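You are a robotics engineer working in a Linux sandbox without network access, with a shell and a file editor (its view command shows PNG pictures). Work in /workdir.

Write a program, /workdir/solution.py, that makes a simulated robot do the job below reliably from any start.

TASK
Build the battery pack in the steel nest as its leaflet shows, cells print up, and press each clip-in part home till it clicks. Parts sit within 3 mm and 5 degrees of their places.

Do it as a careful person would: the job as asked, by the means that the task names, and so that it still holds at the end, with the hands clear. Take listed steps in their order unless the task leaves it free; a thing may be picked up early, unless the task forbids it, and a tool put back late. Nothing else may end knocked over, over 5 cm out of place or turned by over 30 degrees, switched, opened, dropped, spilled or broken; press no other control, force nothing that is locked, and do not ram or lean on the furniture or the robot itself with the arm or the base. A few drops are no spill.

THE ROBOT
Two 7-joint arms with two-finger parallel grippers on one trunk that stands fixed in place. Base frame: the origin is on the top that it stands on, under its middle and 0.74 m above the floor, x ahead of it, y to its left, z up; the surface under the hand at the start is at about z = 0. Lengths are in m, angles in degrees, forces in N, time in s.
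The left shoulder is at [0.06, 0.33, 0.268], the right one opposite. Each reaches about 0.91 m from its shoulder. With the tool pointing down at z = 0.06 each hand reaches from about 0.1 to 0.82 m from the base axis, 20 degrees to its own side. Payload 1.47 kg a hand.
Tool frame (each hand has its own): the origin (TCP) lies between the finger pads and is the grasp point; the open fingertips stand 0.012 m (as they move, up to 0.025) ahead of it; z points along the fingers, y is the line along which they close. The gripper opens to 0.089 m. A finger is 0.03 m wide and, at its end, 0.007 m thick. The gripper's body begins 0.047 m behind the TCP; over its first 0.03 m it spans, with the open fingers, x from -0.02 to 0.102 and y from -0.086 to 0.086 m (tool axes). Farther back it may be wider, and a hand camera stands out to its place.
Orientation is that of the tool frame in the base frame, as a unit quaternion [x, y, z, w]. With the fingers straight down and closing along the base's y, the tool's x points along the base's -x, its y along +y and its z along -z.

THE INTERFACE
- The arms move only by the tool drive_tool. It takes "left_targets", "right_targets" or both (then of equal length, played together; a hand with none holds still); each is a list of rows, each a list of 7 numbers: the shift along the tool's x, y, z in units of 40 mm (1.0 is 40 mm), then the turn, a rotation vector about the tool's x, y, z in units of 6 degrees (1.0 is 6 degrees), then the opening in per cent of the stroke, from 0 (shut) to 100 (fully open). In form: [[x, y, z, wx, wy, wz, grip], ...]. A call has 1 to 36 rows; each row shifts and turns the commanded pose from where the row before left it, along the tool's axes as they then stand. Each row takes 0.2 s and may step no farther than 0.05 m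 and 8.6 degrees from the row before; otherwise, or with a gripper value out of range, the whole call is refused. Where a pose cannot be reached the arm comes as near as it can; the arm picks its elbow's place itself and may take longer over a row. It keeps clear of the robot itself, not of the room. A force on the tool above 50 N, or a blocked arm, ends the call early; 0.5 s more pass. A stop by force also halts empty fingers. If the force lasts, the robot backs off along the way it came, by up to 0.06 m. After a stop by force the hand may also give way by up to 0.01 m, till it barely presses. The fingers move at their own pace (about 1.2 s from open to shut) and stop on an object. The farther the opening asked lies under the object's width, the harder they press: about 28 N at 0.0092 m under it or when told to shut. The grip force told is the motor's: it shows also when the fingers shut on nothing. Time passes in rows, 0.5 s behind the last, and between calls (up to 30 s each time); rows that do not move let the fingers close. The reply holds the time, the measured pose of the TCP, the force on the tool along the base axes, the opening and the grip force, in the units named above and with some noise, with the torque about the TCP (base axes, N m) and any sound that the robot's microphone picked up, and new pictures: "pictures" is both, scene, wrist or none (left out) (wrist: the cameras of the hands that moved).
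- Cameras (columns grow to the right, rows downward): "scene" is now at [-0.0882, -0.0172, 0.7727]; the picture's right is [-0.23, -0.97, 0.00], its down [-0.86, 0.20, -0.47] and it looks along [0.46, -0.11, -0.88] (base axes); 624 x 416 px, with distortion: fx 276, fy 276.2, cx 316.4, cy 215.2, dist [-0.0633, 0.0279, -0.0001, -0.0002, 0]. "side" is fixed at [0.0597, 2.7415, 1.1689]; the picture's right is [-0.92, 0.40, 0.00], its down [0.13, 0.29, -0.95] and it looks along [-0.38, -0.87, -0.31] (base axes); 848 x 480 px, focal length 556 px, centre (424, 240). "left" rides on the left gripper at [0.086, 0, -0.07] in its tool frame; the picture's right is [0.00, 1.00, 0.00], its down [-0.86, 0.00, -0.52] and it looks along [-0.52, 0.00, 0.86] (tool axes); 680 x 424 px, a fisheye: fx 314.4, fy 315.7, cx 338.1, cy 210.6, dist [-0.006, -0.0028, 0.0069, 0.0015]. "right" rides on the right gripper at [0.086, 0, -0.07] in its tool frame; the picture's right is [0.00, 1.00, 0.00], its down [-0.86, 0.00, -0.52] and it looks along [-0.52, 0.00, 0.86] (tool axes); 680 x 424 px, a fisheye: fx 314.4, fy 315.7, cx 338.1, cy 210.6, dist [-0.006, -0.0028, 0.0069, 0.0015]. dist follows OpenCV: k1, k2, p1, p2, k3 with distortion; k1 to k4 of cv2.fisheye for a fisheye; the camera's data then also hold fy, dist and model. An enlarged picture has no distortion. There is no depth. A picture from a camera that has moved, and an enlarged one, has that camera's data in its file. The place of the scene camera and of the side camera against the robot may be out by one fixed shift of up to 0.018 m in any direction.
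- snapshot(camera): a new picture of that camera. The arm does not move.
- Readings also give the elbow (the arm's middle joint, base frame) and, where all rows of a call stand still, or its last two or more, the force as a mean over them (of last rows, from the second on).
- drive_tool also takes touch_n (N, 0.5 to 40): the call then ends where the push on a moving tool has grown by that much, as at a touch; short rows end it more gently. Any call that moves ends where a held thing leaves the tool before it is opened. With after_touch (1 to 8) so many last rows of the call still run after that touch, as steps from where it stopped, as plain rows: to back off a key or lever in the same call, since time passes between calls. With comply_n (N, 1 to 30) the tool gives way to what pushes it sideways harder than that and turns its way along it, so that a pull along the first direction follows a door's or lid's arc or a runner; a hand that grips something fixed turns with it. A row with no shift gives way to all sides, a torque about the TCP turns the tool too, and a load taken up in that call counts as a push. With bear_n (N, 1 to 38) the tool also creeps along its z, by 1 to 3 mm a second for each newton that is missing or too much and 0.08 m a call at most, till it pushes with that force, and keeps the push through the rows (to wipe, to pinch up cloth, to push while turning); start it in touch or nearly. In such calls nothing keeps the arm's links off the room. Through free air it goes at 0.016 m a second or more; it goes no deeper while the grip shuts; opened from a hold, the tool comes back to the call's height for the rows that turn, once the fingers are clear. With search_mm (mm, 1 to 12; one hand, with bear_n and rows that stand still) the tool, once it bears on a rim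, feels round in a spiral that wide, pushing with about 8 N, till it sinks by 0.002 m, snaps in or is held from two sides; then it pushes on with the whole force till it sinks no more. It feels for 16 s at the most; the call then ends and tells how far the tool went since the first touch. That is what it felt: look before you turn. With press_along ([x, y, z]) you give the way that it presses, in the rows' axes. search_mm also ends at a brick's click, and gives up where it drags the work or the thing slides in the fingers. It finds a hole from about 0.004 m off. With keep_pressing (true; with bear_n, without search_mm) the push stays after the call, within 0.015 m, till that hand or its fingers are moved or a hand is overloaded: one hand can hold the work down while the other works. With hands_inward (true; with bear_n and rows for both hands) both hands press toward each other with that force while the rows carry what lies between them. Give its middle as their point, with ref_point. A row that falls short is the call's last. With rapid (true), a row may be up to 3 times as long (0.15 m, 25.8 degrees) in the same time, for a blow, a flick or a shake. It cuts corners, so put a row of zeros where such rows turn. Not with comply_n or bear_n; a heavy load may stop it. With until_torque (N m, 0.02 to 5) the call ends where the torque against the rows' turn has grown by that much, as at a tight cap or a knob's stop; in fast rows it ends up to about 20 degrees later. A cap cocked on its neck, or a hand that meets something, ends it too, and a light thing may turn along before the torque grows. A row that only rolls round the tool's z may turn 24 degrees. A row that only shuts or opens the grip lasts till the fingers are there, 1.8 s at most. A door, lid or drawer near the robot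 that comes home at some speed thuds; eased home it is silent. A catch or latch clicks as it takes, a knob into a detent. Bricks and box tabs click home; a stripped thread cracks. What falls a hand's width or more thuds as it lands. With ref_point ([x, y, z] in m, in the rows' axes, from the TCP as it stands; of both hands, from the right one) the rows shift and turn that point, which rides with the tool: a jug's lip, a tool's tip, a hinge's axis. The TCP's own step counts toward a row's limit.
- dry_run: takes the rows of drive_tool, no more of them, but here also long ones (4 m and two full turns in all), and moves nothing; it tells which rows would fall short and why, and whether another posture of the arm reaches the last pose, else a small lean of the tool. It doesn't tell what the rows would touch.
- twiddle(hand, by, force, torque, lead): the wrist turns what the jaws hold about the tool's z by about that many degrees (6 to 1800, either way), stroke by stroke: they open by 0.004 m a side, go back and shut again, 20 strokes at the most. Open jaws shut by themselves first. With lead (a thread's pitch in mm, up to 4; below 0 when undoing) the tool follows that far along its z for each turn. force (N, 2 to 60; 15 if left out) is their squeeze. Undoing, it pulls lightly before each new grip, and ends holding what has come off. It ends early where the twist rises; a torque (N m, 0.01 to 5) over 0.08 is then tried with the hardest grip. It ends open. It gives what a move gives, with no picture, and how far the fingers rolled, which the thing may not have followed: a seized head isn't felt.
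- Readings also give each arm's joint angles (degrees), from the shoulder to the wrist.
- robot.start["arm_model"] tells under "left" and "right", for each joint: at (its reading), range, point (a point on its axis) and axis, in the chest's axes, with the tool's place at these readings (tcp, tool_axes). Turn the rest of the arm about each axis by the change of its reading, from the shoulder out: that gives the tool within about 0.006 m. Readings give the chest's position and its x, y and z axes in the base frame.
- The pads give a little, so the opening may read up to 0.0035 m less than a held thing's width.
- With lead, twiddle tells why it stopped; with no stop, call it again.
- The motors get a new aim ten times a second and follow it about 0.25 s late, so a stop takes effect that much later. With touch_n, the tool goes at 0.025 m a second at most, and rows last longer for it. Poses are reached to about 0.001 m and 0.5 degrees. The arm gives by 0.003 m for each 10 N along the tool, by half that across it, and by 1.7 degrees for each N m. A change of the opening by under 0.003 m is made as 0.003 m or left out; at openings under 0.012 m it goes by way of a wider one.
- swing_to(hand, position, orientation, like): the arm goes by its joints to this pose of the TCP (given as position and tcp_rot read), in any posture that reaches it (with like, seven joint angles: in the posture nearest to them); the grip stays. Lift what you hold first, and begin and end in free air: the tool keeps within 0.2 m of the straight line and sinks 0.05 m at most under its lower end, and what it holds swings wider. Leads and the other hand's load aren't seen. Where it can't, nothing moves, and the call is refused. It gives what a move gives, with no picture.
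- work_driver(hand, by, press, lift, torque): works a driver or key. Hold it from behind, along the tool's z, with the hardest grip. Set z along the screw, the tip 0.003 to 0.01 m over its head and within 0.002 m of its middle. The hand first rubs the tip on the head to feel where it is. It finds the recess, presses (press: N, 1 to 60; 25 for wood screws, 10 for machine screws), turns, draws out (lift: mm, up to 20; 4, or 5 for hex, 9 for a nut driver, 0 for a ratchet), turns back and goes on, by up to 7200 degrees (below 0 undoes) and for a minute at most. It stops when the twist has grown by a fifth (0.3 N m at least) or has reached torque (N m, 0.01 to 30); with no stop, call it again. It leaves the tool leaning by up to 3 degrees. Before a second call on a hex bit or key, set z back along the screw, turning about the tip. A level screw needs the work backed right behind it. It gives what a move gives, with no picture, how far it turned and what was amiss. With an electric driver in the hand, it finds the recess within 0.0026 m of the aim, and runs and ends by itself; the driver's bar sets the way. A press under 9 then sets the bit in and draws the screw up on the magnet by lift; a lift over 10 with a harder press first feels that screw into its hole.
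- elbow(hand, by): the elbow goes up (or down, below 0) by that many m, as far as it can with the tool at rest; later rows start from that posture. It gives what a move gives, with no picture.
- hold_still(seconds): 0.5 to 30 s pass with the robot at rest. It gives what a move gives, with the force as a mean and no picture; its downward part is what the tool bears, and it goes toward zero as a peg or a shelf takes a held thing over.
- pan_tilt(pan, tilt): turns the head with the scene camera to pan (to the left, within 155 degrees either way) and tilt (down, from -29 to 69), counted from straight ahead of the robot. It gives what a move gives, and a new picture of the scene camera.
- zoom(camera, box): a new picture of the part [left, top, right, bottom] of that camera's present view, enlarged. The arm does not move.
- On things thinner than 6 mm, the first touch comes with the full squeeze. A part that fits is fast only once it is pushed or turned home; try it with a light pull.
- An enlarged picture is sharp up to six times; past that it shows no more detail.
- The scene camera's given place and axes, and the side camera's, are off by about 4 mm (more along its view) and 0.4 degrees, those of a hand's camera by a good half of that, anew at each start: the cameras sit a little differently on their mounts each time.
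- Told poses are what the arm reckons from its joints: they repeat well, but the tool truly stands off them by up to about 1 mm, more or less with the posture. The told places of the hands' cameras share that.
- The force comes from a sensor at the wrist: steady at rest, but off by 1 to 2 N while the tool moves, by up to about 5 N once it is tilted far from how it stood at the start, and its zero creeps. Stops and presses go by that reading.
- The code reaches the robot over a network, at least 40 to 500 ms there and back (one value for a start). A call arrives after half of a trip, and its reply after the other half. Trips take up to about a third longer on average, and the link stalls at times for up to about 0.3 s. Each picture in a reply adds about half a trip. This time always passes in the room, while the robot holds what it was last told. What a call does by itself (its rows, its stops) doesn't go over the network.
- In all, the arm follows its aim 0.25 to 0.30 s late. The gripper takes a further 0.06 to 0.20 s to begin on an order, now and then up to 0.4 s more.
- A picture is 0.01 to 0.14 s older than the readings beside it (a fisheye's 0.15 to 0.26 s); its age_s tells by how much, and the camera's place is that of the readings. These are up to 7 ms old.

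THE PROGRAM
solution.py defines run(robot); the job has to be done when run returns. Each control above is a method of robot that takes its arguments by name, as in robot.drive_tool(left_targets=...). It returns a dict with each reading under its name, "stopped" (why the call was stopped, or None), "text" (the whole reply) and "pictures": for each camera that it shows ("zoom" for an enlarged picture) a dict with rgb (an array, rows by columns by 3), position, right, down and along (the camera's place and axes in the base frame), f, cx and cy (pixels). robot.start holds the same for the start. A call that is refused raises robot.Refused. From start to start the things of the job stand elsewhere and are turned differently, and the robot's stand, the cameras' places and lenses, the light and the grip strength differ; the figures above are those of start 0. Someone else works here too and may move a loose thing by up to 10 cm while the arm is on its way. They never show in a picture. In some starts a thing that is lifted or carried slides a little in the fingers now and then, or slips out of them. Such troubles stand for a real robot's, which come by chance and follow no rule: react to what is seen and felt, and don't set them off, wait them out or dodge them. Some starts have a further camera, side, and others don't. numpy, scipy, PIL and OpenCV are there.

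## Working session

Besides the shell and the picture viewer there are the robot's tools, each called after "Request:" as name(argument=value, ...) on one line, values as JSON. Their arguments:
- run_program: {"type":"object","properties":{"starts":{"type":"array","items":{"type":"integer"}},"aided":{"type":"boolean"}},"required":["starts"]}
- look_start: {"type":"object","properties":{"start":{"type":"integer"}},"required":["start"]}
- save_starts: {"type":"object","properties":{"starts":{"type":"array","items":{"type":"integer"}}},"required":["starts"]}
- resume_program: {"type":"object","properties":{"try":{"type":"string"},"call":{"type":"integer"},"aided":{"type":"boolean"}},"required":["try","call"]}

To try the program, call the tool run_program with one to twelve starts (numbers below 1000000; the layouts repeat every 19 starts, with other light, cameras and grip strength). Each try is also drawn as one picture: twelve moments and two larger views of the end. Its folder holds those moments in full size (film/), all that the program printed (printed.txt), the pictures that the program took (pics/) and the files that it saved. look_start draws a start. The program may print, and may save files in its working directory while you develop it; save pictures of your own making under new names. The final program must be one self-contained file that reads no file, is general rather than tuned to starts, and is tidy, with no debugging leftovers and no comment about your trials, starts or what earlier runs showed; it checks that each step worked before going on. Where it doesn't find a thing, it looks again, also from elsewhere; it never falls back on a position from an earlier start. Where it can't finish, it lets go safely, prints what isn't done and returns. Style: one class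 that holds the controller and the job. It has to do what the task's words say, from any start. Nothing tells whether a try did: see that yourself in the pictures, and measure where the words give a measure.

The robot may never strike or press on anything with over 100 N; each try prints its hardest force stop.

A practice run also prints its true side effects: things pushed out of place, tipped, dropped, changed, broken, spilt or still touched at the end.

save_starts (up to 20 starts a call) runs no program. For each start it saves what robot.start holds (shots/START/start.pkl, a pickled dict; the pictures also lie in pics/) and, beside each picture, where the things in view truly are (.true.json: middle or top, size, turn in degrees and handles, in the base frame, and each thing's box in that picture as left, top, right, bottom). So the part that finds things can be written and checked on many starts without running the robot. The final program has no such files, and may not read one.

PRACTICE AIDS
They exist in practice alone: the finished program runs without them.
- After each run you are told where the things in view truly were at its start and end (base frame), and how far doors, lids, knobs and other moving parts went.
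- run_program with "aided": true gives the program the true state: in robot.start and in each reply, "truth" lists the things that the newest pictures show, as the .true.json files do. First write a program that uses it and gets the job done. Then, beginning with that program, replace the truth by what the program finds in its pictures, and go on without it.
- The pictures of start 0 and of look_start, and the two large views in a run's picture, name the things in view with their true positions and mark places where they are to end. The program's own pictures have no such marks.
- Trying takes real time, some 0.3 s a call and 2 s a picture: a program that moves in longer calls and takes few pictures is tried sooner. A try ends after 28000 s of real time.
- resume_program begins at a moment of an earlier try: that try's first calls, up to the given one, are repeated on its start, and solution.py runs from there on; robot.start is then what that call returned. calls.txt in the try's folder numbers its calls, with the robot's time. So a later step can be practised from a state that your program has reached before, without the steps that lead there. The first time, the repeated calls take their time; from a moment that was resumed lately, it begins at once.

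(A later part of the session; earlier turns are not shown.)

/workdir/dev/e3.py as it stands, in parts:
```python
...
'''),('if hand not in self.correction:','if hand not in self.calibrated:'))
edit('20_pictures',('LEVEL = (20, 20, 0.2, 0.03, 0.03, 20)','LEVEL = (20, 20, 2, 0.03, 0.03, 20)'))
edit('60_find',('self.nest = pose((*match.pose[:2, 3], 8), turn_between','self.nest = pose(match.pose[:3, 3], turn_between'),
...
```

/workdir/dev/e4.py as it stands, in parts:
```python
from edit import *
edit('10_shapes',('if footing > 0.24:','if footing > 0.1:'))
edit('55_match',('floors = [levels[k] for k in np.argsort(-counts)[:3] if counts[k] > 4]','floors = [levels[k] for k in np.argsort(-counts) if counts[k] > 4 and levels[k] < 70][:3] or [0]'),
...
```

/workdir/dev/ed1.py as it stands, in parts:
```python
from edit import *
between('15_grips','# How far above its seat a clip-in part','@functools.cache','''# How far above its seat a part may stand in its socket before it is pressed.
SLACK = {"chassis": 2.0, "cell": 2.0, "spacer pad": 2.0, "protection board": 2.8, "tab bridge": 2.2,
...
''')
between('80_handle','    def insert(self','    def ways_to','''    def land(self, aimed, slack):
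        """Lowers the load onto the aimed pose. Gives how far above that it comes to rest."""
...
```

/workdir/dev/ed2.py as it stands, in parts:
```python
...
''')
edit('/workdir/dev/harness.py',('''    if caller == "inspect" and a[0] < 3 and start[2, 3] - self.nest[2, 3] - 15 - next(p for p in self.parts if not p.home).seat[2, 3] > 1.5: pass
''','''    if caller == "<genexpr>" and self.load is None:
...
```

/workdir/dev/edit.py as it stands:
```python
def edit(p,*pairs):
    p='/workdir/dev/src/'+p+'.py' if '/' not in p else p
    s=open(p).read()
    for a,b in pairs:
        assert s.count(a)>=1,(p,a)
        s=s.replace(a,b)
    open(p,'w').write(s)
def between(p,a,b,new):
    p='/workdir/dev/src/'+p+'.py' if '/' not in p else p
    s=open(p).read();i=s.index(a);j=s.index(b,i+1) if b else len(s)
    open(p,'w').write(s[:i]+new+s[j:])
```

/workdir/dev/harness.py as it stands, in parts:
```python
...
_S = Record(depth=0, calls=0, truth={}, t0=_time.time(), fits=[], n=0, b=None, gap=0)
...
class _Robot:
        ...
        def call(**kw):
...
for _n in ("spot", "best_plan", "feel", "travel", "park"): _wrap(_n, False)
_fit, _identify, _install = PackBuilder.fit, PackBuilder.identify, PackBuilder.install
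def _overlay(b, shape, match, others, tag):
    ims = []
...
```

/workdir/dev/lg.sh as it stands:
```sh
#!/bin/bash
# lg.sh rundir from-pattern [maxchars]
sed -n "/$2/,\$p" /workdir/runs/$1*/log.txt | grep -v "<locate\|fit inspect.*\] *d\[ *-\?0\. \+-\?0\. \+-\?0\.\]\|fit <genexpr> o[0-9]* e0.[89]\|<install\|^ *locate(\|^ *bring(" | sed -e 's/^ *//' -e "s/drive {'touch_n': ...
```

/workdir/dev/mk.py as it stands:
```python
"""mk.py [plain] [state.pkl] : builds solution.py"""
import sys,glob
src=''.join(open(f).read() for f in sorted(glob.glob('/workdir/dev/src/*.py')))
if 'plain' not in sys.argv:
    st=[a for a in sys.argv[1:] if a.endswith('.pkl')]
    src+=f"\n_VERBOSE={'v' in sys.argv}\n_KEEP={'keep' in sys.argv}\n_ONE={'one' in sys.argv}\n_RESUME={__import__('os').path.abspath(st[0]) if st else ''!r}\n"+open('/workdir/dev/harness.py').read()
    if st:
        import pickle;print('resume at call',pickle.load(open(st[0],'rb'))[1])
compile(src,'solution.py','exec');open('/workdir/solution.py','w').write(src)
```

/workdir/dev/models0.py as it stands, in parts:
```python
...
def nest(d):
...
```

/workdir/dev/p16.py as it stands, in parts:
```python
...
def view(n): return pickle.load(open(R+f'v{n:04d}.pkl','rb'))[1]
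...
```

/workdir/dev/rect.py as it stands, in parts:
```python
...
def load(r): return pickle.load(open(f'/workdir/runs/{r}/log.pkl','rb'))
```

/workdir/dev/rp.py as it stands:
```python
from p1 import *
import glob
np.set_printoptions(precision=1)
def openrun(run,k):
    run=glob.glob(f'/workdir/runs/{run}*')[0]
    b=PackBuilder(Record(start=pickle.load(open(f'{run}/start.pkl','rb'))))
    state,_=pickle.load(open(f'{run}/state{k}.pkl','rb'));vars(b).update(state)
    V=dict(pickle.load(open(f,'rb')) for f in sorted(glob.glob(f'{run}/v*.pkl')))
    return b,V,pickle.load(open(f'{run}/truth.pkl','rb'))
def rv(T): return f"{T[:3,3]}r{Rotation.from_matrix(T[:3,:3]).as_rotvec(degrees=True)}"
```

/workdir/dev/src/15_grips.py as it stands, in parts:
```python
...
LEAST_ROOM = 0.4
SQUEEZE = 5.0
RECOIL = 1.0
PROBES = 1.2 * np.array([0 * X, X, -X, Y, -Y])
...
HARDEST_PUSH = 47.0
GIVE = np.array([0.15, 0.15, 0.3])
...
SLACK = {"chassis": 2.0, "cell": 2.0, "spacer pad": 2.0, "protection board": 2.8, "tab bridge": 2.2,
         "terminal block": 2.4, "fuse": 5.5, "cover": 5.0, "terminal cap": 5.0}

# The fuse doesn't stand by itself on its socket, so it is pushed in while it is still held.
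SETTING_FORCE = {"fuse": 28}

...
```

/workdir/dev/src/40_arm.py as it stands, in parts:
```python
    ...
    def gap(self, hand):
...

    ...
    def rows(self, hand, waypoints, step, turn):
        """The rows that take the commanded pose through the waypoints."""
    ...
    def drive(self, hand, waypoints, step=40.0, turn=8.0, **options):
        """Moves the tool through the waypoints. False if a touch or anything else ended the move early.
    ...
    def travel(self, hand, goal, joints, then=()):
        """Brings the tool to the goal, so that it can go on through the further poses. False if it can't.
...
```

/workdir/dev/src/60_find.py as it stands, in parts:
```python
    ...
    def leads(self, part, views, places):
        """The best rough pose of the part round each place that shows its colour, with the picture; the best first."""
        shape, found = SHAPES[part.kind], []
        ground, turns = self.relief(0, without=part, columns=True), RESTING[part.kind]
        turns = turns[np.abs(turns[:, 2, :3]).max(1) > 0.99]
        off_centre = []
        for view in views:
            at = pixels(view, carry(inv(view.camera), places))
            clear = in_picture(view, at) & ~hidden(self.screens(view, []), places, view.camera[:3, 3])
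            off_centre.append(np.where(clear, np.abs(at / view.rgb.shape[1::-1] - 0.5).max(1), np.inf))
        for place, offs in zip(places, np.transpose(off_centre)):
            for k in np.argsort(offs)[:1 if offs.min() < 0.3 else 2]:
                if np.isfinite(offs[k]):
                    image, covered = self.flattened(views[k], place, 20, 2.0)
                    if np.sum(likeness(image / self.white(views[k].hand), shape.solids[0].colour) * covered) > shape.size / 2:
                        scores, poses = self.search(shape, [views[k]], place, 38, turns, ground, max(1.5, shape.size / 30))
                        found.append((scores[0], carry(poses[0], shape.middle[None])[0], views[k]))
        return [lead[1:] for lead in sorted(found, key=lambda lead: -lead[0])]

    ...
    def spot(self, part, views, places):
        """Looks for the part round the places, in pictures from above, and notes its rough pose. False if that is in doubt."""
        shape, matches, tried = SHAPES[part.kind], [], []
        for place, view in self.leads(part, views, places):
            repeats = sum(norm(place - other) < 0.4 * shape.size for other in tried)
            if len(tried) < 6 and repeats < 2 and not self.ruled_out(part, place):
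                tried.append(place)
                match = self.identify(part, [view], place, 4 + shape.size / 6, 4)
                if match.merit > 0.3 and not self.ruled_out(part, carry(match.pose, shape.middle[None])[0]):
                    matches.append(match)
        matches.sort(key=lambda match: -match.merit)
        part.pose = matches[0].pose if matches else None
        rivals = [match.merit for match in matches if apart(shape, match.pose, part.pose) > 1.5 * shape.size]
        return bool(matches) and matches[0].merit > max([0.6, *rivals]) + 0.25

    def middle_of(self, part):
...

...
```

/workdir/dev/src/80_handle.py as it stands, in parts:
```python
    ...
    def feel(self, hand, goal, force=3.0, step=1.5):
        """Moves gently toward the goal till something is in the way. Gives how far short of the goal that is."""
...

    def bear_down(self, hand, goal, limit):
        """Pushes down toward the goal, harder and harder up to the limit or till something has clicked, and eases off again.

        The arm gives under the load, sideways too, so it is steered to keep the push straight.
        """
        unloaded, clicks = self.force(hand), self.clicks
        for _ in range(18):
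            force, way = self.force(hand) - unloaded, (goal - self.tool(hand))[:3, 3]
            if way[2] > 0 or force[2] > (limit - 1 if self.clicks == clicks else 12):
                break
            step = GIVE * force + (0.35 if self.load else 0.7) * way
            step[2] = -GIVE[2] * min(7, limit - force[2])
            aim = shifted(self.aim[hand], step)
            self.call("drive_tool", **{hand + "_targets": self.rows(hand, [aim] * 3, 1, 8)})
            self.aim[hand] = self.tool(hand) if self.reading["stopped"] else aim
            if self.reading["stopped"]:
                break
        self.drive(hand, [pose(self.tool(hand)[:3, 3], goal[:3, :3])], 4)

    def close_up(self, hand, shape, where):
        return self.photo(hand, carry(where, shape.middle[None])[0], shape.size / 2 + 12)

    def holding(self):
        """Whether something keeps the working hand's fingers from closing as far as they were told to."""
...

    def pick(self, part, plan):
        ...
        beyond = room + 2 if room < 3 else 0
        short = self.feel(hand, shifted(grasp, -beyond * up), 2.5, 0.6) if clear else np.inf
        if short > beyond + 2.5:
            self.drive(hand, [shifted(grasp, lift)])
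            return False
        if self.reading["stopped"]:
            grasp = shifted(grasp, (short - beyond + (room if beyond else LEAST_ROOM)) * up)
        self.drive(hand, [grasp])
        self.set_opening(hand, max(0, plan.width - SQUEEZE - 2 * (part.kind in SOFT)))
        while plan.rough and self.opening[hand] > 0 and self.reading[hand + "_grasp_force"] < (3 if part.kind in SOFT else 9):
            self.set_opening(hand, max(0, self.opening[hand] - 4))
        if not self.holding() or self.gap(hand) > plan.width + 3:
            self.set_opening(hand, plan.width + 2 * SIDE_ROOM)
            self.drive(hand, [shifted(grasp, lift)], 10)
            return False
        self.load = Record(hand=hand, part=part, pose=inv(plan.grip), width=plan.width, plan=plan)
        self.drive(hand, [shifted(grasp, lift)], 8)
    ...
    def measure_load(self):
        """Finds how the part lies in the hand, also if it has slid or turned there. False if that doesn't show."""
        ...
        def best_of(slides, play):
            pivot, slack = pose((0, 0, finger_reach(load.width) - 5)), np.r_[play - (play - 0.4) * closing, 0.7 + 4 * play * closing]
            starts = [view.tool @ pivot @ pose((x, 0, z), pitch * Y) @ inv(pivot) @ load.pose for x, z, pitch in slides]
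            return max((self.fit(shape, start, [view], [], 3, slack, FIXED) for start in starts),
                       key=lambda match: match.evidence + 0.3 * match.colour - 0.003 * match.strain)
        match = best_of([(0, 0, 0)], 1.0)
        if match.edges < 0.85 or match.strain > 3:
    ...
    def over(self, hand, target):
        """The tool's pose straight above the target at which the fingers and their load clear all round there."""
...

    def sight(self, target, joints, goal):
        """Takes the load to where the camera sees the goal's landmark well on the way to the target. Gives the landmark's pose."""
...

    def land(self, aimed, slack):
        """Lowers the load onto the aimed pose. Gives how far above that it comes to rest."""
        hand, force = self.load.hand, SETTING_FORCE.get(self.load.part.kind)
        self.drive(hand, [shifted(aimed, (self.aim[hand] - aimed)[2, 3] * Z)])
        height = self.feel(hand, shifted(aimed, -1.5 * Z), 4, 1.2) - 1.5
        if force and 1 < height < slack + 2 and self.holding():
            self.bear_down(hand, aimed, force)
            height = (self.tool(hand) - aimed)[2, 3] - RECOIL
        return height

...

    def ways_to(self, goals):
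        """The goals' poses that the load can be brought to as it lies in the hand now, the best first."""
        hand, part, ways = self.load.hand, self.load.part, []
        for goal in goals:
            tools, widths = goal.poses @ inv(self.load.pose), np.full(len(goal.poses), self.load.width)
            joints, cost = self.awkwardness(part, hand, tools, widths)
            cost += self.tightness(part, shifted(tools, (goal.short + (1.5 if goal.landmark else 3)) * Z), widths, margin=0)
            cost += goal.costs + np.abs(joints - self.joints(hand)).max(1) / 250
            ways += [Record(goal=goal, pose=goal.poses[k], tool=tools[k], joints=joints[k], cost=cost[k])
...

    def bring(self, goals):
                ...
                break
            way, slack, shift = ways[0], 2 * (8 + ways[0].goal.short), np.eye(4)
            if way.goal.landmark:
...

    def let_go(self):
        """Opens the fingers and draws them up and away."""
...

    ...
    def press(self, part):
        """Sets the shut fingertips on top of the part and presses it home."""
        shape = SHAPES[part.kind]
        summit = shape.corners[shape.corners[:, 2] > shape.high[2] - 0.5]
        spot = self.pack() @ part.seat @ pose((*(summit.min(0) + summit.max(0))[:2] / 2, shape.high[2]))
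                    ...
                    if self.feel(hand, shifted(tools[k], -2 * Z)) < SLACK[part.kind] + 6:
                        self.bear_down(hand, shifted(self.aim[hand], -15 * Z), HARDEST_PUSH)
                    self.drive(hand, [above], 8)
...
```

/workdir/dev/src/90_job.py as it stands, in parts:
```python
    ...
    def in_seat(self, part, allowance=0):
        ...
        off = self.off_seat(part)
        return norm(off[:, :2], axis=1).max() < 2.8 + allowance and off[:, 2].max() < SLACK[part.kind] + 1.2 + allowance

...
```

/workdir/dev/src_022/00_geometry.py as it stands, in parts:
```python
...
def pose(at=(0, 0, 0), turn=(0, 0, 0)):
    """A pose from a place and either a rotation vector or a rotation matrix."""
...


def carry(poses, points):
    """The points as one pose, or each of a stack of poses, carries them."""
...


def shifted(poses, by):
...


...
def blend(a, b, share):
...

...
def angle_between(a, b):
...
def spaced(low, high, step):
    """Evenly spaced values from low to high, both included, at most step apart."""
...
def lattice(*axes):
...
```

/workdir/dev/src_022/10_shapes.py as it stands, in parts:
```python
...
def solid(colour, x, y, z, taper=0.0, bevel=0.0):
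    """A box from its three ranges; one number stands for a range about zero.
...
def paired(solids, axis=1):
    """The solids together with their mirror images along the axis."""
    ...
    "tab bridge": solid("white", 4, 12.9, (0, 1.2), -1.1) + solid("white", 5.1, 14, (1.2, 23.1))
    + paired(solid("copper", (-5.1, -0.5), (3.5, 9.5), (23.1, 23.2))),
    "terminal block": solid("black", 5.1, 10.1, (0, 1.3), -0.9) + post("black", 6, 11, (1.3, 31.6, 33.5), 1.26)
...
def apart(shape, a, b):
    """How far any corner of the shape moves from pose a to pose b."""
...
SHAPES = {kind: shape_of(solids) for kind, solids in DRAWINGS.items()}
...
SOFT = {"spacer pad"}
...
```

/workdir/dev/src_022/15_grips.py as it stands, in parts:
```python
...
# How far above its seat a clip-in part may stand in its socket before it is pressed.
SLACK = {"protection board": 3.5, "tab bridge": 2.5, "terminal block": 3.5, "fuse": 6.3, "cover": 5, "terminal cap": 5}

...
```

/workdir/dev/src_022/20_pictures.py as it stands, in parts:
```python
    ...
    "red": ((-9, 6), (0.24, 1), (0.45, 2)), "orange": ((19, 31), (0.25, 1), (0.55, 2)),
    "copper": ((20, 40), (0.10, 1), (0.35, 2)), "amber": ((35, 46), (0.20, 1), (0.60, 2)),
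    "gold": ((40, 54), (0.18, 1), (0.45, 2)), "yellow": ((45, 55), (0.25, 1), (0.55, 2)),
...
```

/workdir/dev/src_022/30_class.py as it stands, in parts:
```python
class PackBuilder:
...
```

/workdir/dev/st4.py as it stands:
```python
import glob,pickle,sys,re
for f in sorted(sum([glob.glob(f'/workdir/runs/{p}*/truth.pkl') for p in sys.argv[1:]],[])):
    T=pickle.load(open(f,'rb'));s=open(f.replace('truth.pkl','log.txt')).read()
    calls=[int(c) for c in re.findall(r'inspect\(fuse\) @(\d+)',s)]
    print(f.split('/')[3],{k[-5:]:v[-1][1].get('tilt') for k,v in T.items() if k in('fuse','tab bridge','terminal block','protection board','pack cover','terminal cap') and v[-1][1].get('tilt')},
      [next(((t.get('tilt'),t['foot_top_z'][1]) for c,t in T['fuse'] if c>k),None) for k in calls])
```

```bash
cd /workdir/dev; cat > ed3.py <<'E'
from edit import *
edit('10_shapes',('+ paired(solid("copper", (-5.1, -0.5), (3.5, 9.5), (23.1, 23.2))),',
 '+ paired(solid("copper", (-5.2, -0.5), (3.5, 9.5), (23.1, 23.2)) + solid("copper", (-5.2, -5.1), (3.5, 9.5), (4, 23.1))),'))
edit('20_pictures',('"copper": ((20, 40), (0.10, 1), (0.35, 2))','"copper": ((18, 55), (0.10, 1), (0.35, 2))'))
edit('15_grips',('"fuse": 5.5','"fuse": 6.3'),('''# The fuse doesn't stand by itself on its socket, so it is pushed in while it is still held.
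SETTING_FORCE = {"fuse": 28}''','''# The fuse doesn't stand by itself on its socket, so it is gripped hard and pushed some way in.
SETTING_FORCE = {"fuse": 20}
SQUEEZE = {kind: {"spacer pad": 7, "fuse": 10}.get(kind, 5) for kind in SLACK}'''),('SQUEEZE = 5.0\n',''))
edit('60_find',('''                        found.append((scores[0], carry(poses[0], shape.middle[None])[0], views[k]))
''','''                        middles = carry(poses, shape.middle[None])[:, 0]
                        scores = scores - 0.15 * (ground(middles) > self.nest[2, 3] + 10)
                        first = np.argmax(scores)
                        second = np.argmax(np.where(norm((middles - middles[first])[:, :2], axis=1) > 0.7 * shape.size, scores, -1))
                        found += [(scores[n], middles[n], views[k]) for n in {first, second}]
'''),('len(tried) < 6','len(tried) < 9'),('"""The best rough pose of the part round each place that shows its colour, with the picture; the best first."""','"""The likeliest spots for the part round each place that shows its colour, with the picture; the best first."""'))
between('80_handle','    def bear_down','    def close_up','''    def bear_down(self, hand, goal, limit):
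        """Pushes down toward the goal, harder and harder up to the limit or till something has clicked, and eases off again.

        The arm gives under the load, sideways too, so it is steered to keep the push on its line.
        """
        start, unloaded, clicks = self.aim[hand], self.force(hand), self.clicks
        for _ in range(18):
            force, tool = self.force(hand) - unloaded, self.tool(hand)
            if tool[2, 3] < goal[2, 3] or force[2] > (limit - 1 if self.clicks == clicks else 12):
                break
            line = goal if self.load else blend(start, goal, np.clip(force[2] / 10, 0, 1))
            step = 0.9 * (line - tool)[:3, 3] + (0 if self.load else GIVE * force)
            step[2] = -GIVE[2] * min(7, limit - force[2])
            aim = shifted(self.aim[hand], step)
            self.call("drive_tool", **{hand + "_targets": self.rows(hand, [aim] * 3, 1, 8)})
            self.aim[hand] = self.tool(hand) if self.reading["stopped"] else aim
            if self.reading["stopped"]:
                break
        self.drive(hand, [pose(self.tool(hand)[:3, 3], goal[:3, :3])], 4)

''')
between('80_handle','    def land(self','    def ways_to','''    def land(self, aimed):
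        """Lowers the load onto the aimed pose. Gives how far above that it comes to rest."""
        hand = self.load.hand
        self.drive(hand, [shifted(aimed, (self.aim[hand] - aimed)[2, 3] * Z)])
        return self.feel(hand, shifted(aimed, -1.5 * Z), 4, 1.2) - 1.5

    def insert(self, target, slack, force):
        """Lowers the load to the target, feeling round for the way in if it lands high. False if it finds none."""
        hand, clicks, heights = self.load.hand, self.clicks, []
        self.drive(hand, [self.over(hand, target)], 15)
        aims = [shifted(target, self.nest[:3, :3] @ offset) for offset in PROBES]
        for aimed in aims:
            heights.append(self.land(aimed))
            if self.clicks > clicks or not self.holding() or heights[-1] < slack / 2 and not force:
                return self.clicks > clicks or self.holding()
            if force and heights[-1] < slack + 1:
                self.bear_down(hand, shifted(aimed, 1.5 * Z), force)
                return True
            self.drive(hand, [shifted(aimed, (heights[-1] + 3.5) * Z)])
        if min(heights) < slack and self.land(aims[np.argmin(heights)]) < slack and self.holding():
            return True
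        self.drive(hand, [self.over(hand, target)], 8)
        return False

''')
between('80_handle','            way, slack, shift = ways[0]','    def let_go','''            way, slack, force, shift = ways[0], 2 * (8 + ways[0].goal.short), None, np.eye(4)
            if way.goal.landmark:
                origin = self.sight(way.tool, way.joints, way.goal)
                if origin is None:
                    unreached += 1
                    continue
                slack, force, shift = SLACK[part.kind], SETTING_FORCE.get(part.kind), origin @ inv(way.goal.origin)
            elif not self.travel(hand, self.over(hand, way.tool), way.joints, [way.tool]):
                unreached += 1
                continue
            before = self.load.pose
            if not self.measure_load():
                break
            slid = apart(SHAPES[part.kind], before, self.load.pose)
            fits = slid < 2 or slid < 5 and any(np.allclose(other.pose, way.pose) for other in self.ways_to([way.goal]))
            if fits and self.insert(shift @ way.pose @ inv(self.load.pose), slack, force):
                self.let_go()
                return True
        return False

''')
edit('80_handle',('plan.width - SQUEEZE - 2 * (part.kind in SOFT)','plan.width - SQUEEZE[part.kind]'),
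 ('''                       key=lambda match: match.evidence + 0.3 * match.colour - 0.003 * match.strain)''',
  '''                       key=lambda match: match.evidence + 0.3 * match.colour - 0.003 * match.strain
                       - 0.4 * apart(shape, match.pose, view.tool @ load.pose) / shape.size)'''),
 ('''self.bear_down(hand, shifted(self.aim[hand], -15 * Z), HARDEST_PUSH)''','''self.bear_down(hand, shifted(self.aim[hand], upright - 15 * Z), HARDEST_PUSH)'''),
 ('''        """Sets the shut fingertips on top of the part and presses it home."""
        shape = SHAPES[part.kind]
''','''        """Sets the shut fingertips on top of the part and presses it home, drawing it upright if it leans."""
        shape = SHAPES[part.kind]
        upright = 0.85 * shape.high[2] * (Z - part.pose[:3, 2]) * [1, 1, 0]
'''))
edit('90_job',('''        return norm(off[:, :2], axis=1).max() < 2.8 + allowance and''','''        sideways = norm(off[:, :2], axis=1)
        if part.kind in SETTING_FORCE:
            sideways *= 1 - 0.03 * SHAPES[part.kind].corners[:, 2]
        return sideways.max() < 2.8 + allowance and'''))
edit('/workdir/dev/harness.py',('PackBuilder.fit, PackBuilder.identify,','''_measure = PackBuilder.measure_load
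def _measure2(self):
    before, n = self.load.pose, _S.calls
    r = _measure(self)
    if _KEEP and _S.calls > n:
        l = self.load
        _pickle.dump(Record(c=_S.calls, kind=l.part.kind, prior=before, P=l.pose, width=l.width, gap=self.gap(l.hand), hand=l.hand, ok=r), open(f"m{_S.calls:04d}.pkl", "wb"))
    return r
PackBuilder.measure_load = _measure2
PackBuilder.fit, PackBuilder.identify,'''))
E
python ed3.py; cat > q5.py <<'E'
from rp import *
b,V,T=openrun('031_start78',5)
p=b.parts[5];p.pose=None
for views,places in (([V[382]],np.array([387,-98.7,0])+lattice(*[spaced(-148, 148, 74)] * 2, [13])),([V[c] for c in V if 395<c<=420],carry(b.nest, lattice(spaced(-330, 330, 74), spaced(-270, 215, 74), [5]))),([V[c] for c in V if 432<c<=456],carry(b.nest, lattice(spaced(-330, 330, 74), spaced(-270, 215, 74), [5])))):
    t=time.time();print(b.spot(p,views,places),rv(inv(b.nest)@p.pose),b.middle_of(p),time.time()-t);p.pose=None
b.working='right';b.holding=lambda:True;b.gap=lambda h:28.
b.load=Record(hand='right',part=p,pose=pose((0.4,-0.2,39.8),(-171.1,0.3,54.4)),width=28,plan=Record(rough=False))
for c in (345,351,357,363,367):
    b.close_up=lambda *a:V[c];b.tool=lambda h:V[c].tool
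    r=b.measure_load();t=[t for k,t in T['tab bridge'] if k==c][0];W=V[c].tool@b.load.pose
    print(c,r,rv(b.load.pose),carry(W,SHAPES[p.kind].middle[None])[0]-1000*np.array(t['centre']),angle_between(W[:3,2],Z).round(),t.get('tilt'))
E
python q5.py
```

```text
True [43.4 75.1 10.7]r[-100.7   43.2  112.6] [ 352.2 -114.5   18.1] 4.445363998413086
True [44.5 75.6 10.2]r[-111.9   36.    97.8] [ 352.6 -115.5   15.5] 7.402158498764038
True [44.4 75.7 10. ]r[-104.    36.6  105.8] [ 352.8 -115.5   16.8] 6.710594654083252
345 True [ 0.5 -0.2 39.8]r[-171.     0.3   54.3] [ 0.5 -0.4 -0.4] 91.0 90
351 True [-1.2 -0.2 41.2]r[-173.    -0.1   48.4] [ 0.1  0.  -0.2] 4.0 4
357 True [ 0.8 -0.2 42.1]r[-172.3    0.    51.2] [ 0.3 -0.6  0. ] 2.0 2
363 True [ 0.4 -0.1 42.4]r[-172.3    0.1   51.3] [-0.1  1.1  0.2] 0.0 0
367 True [-0.9 -0.1 43.4]r[-174.2   -0.3   45.2] [-0.2  0.2 -0.5] 62.0 62
```

```bash
cd /workdir/dev; python mk.py keep one ../runs/031_start80/state7.pkl; tail -2 ../runs/031_start80/calls.txt | cut -c1-100
```

```text
resume at call 486
1108 1751.0 s dry_run
1109 1757.0 s drive_tool
```

Request:
resume_program(try="031_start80", call=486, aided=true)

```text
start 80: the program crashed; ended at 747 s after 0 calls; force stops 0; side effects: none; picture: runs/032_start80/film.png
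truly, at the start (base frame, m): pack chassis middle [0.176, 0.112, 0.022], turned -46.0 degrees; pack cell middle [0.159, -0.115, 0.01], turned 160.0 degrees; spacer pad middle [0.448, -0.074, 0.01], turned -79.0 degrees; pack cell middle [0.299, -0.241, 0.013], turned -90.0 degrees; protection board middle [0.447, -0.24, 0.021], turned -90.0 degrees; tab bridge middle [0.224, -0.244, 0.013], turned -141.0 degrees; terminal block middle [0.367, -0.33, 0.025], turned -90.0 degrees; fuse middle [0.496, -0.322, 0.003], turned 86.0 degrees; pack cover middle [0.382, 0.068, 0.023], turned 165.0 degrees; terminal cap middle [0.419, -0.337, 0.014], turned 25.0 degrees; new anvil middle [0.365, 0.25, 0.019], turned -90.0 degrees; pack leaflet middle [0.628, -0.154, 0.133], turned -89.0 degrees; anvil holder middle [0.365, 0.25, 0.005], turned -90.0 degrees; pack kit board middle [0.335, -0.08, 0.008], turned -90.0 degrees; assembly nest middle [0.27, -0.08, 0.018], turned -90.0 degrees; stop bar middle [0.293, 0.4, 0.096], turned -90.0 degrees
truly, at the end (base frame, m): pack chassis middle [0.271, -0.079, 0.038], turned -90.0 degrees; pack cell middle [0.271, -0.054, 0.051], turned -90.0 degrees; spacer pad middle [0.271, -0.051, 0.043], turned -90.0 degrees; pack cell middle [0.271, -0.054, 0.036], turned -90.0 degrees; protection board middle [0.271, -0.127, 0.039], turned -90.0 degrees; tab bridge middle [0.271, -0.101, 0.043], turned -91.0 degrees; terminal block middle [0.271, -0.135, 0.053], turned -90.0 degrees; fuse middle [0.496, -0.322, 0.003], turned 86.0 degrees; pack cover middle [0.382, 0.068, 0.023], turned 165.0 degrees; terminal cap middle [0.419, -0.337, 0.014], turned 25.0 degrees; assembly nest middle [0.27, -0.08, 0.018], turned -90.0 degrees; pack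 kit board middle [0.335, -0.08, 0.008], turned -90.0 degrees; pack leaflet middle [0.628, -0.154, 0.133], turned -89.0 degrees; new anvil middle [0.365, 0.25, 0.019], turned -90.0 degrees; anvil holder middle [0.365, 0.25, 0.005], turned -90.0 degrees; stop bar middle [0.293, 0.4, 0.096], turned -90.0 degrees
Traceback (most recent call last):
  File "solution.py", line 1772, in <module>
    _fit, _identify, _install = _measure = PackBuilder.measure_load
    ^^^^^^^^^^^^^^^^^^^^^^^^^
TypeError: cannot unpack non-iterable function object
```

```bash
cd /workdir/dev; python - <<'E'
s=open('harness.py').read()
i=s.index('_fit, _identify, _install = _measure');j=s.index('PackBuilder.fit, PackBuilder.identify, PackBuilder.install\n')
open('harness.py','w').write(s[:i]+'_fit, _identify, _install = '+s[j:])
E
python mk.py keep one ../runs/031_start80/state7.pkl; cd ..; python -c "import solution" && rm -f log.txt
```

```text
resume at call 486
```

Request:
resume_program(try="031_start80", call=486, aided=true)

```text
start 80: the program ran to its end; ended at 982 s after 138 calls; force stops 0; side effects: none; picture: runs/033_start80/film.png
truly, at the start (base frame, m): pack chassis middle [0.176, 0.112, 0.022], turned -46.0 degrees; pack cell middle [0.159, -0.115, 0.01], turned 160.0 degrees; spacer pad middle [0.448, -0.074, 0.01], turned -79.0 degrees; pack cell middle [0.299, -0.241, 0.013], turned -90.0 degrees; protection board middle [0.447, -0.24, 0.021], turned -90.0 degrees; tab bridge middle [0.224, -0.244, 0.013], turned -141.0 degrees; terminal block middle [0.367, -0.33, 0.025], turned -90.0 degrees; fuse middle [0.496, -0.322, 0.003], turned 86.0 degrees; pack cover middle [0.382, 0.068, 0.023], turned 165.0 degrees; terminal cap middle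 [0.419, -0.337, 0.014], turned 25.0 degrees; new anvil middle [0.365, 0.25, 0.019], turned -90.0 degrees; pack leaflet middle [0.628, -0.154, 0.133], turned -89.0 degrees; anvil holder middle [0.365, 0.25, 0.005], turned -90.0 degrees; pack kit board middle [0.335, -0.08, 0.008], turned -90.0 degrees; assembly nest middle [0.27, -0.08, 0.018], turned -90.0 degrees; stop bar middle [0.293, 0.4, 0.096], turned -90.0 degrees
truly, at the end (base frame, m): pack chassis middle [0.271, -0.079, 0.038], turned -90.0 degrees; pack cell middle [0.271, -0.054, 0.051], turned -90.0 degrees; spacer pad middle [0.271, -0.051, 0.043], turned -90.0 degrees; pack cell middle [0.271, -0.054, 0.036], turned -90.0 degrees; protection board middle [0.271, -0.127, 0.039], turned -90.0 degrees; tab bridge middle [0.271, -0.102, 0.043], turned -91.0 degrees; terminal block middle [0.271, -0.135, 0.053], turned -90.0 degrees; fuse middle [0.271, -0.118, 0.047], turned 89.0 degrees; pack cover middle [0.382, 0.068, 0.023], turned 165.0 degrees; terminal cap middle [0.419, -0.337, 0.014], turned 25.0 degrees; folded work t-shirt middle [0.124, -0.829, 0.029], turned -89.0 degrees; work t-shirt middle [0.134, -0.544, 0.046], its own corners (two of the hem, then the upper outer ends) [[0.092, -0.641, 0.002], [0.11, -0.61, 0.002], [0.173, -0.641, 0.031], [0.16, -0.639, 0.004]], the middle of its top edge [0.156, -0.485, 0.079], 12% lying open; folded work t-shirt middle [0.141, -0.824, 0.009], turned -91.0 degrees; stop bar middle [0.293, 0.4, 0.096], turned -90.0 degrees; upper die shoe middle [0.287, 0.4, 0.073], turned -90.0 degrees; knurled nut middle [0.242, 0.4, 0.055], turned -90.0 degrees
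calls 624 real 315s home 8
```

```bash
cd /workdir/dev; python st3.py 033; python st4.py 033; ./lg.sh 033 "SEAT" | grep "^#" | cut -c1-90
```

```text
033_start80 
  lean10/10 tip[-11.2 0. 14.8]
    held [-15.2 0.1 37.3]r[0.6 166.6 -1.6]: 5.79| -0.2/3 -0.6/8 -1.0/13 -1.5/15 -2.2/16 -2.5/18 -2.5/16 -3.3/20 => [-0.1 0.5 4.1]r[-1.5 -6.4 -0.6] off2.5,4.5
    press: 7.04| -0.3/5 -0.4/9 -0.6/12 -0.7/17 -0.8/21 -3.9/18SNAP => [-0. 0.6 0.7]r[2.2 -0.8 -0.6] off0.6,1.1
033_start80 {'fuse': 2} [(7, 0.06), (2, 0.057)]
#560 drive {} p[311.5 -298.4 100.6] F[0.2 -0.5 0.2] gap25.6 g0 
#567 t2.5 p[295.2 -322.2 45.] F[0.2 -0.1 -0.6] gap25.6 g0 
#569 drive {} p[294.9 -322.3 46.1] F[0.6 -2.1 -0.2] gap18.8 g24 
#581 t4 p[270.9 -113.6 82.1] F[0.9 0. 0.] gap18.8 g24 TOUCH 
#582 drive {} p[271.4 -112.8 81.9] F[0.2 -2.5 2.7] gap18.8 g24 
#583 drive {} p[271.8 -112.8 81.5] F[-2.1 -2.6 7.5] gap18.8 g24 
#584 drive {} p[271.7 -112.3 81.1] F[-2.7 -4.1 13.2] gap18.8 g24 
#585 drive {} p[272. -111.3 80.6] F[-4.1 -2.4 15.] gap18.8 g24 
#586 drive {} p[272.1 -111.4 79.9] F[-2.7 -1.1 16.1] gap18.8 g24 
#587 drive {} p[271.9 -111.5 79.6] F[-3.7 1. 17.8] gap18.8 g24 
#588 drive {} p[271.8 -111.8 79.6] F[-1.9 2.6 15.7] gap18.8 g24 
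#589 drive {} p[272. -111.5 78.8] F[-3.4 1.8 19.9] gap18.8 g25 
#605 t3.0 p[269.7 -109.7 84.1] F[0.2 -0.5 0.4] gap0.0 g23 TOUCH 
#606 drive {} p[269.8 -109.5 83.8] F[-1. -1.8 4.6] gap0.0 g22 
#607 drive {} p[269.9 -109.5 83.7] F[-3. -1.4 9.3] gap0.0 g22 
#608 drive {} p[269.8 -110.2 83.5] F[-2.2 0. 12.3] gap0.0 g22 
#609 drive {} p[269.7 -110.3 83.4] F[-2. -1.4 16.8] gap0.0 g22 
#610 drive {} p[270.1 -110.8 83.3] F[-3.2 -1.2 21.] gap0.0 g22 
#611 drive {} p[268.5 -111.9 80.2] F[-0.8 -0.3 18.2] gap0.0 g22 ['heard: snap']
```

```bash
cd /workdir/dev; ls; wc -l src/*; cat mk.py
```

```text
a.png
a_dry.py
a_dry2.py
a_dry3.py
b.png
b1.py
b2.py
b3.py
b4.py
base0.py
body_d.pkl
bund.py
bundle.py
cal.pkl
cal2.pkl
core0.py
data.py
dry_feat.pkl
e1.py
e10.py
e2.py
e3.py
e4.py
e5.py
e6.py
e7.py
e8.py
e9.py
ed1.py
ed2.py
ed3.py
edit.py
fit1.py
fit2.py
fits0.pkl
fits1.pkl
harness.py
inhand.pkl
lg.sh
lst.py
m0.png
m1.png
mj.py
mk.py
mkx.sh
ml.py
mlog.py
models0.py
mont.py
o0.txt
o1.txt
old55.py
p1.py
p10.py
p11.py
p12.py
p13.py
p13_0.txt
p13_1.txt
p13f.py
p14.py
p15.py
p16.py
p17.py
p18.py
p19.py
p2.py
p20.py
p21.py
p22.py
p23.py
p24.py
p25.py
p26.py
p3.py
p4.py
p5.py
p6.py
p7.py
p8.py
p9.py
q1.py
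q2.py
q3.py
q4.py
q5.py
r3.py
rect.py
rect2.py
rp.py
scenes.pkl
src
src_014
src_017
src_022
st1.py
st2.py
st3.py
st4.py
t_body.py
t_collect.py
t_dry.py
t_dry2.py
t_fing.py
t_fuse.py
t_pole.py
t_reach.py
t_tour.py
v.txt
white.pkl
   73 src/00_geometry.py
  269 src/10_shapes.py
  105 src/15_grips.py
  123 src/20_pictures.py
   19 src/30_class.py
  253 src/40_arm.py
   79 src/50_camera.py
  135 src/55_match.py
  144 src/60_find.py
  146 src/70_plan.py
  251 src/80_handle.py
  103 src/90_job.py
 1700 total
"""mk.py [plain] [state.pkl] : builds solution.py"""
import sys,glob
src=''.join(open(f).read() for f in sorted(glob.glob('/workdir/dev/src/*.py')))
if 'plain' not in sys.argv:
    st=[a for a in sys.argv[1:] if a.endswith('.pkl')]
    src+=f"\n_VERBOSE={'v' in sys.argv}\n_KEEP={'keep' in sys.argv}\n_ONE={'one' in sys.argv}\n_RESUME={__import__('os').path.abspath(st[0]) if st else ''!r}\n"+open('/workdir/dev/harness.py').read()
    if st:
        import pickle;print('resume at call',pickle.load(open(st[0],'rb'))[1])
compile(src,'solution.py','exec');open('/workdir/solution.py','w').write(src)
```

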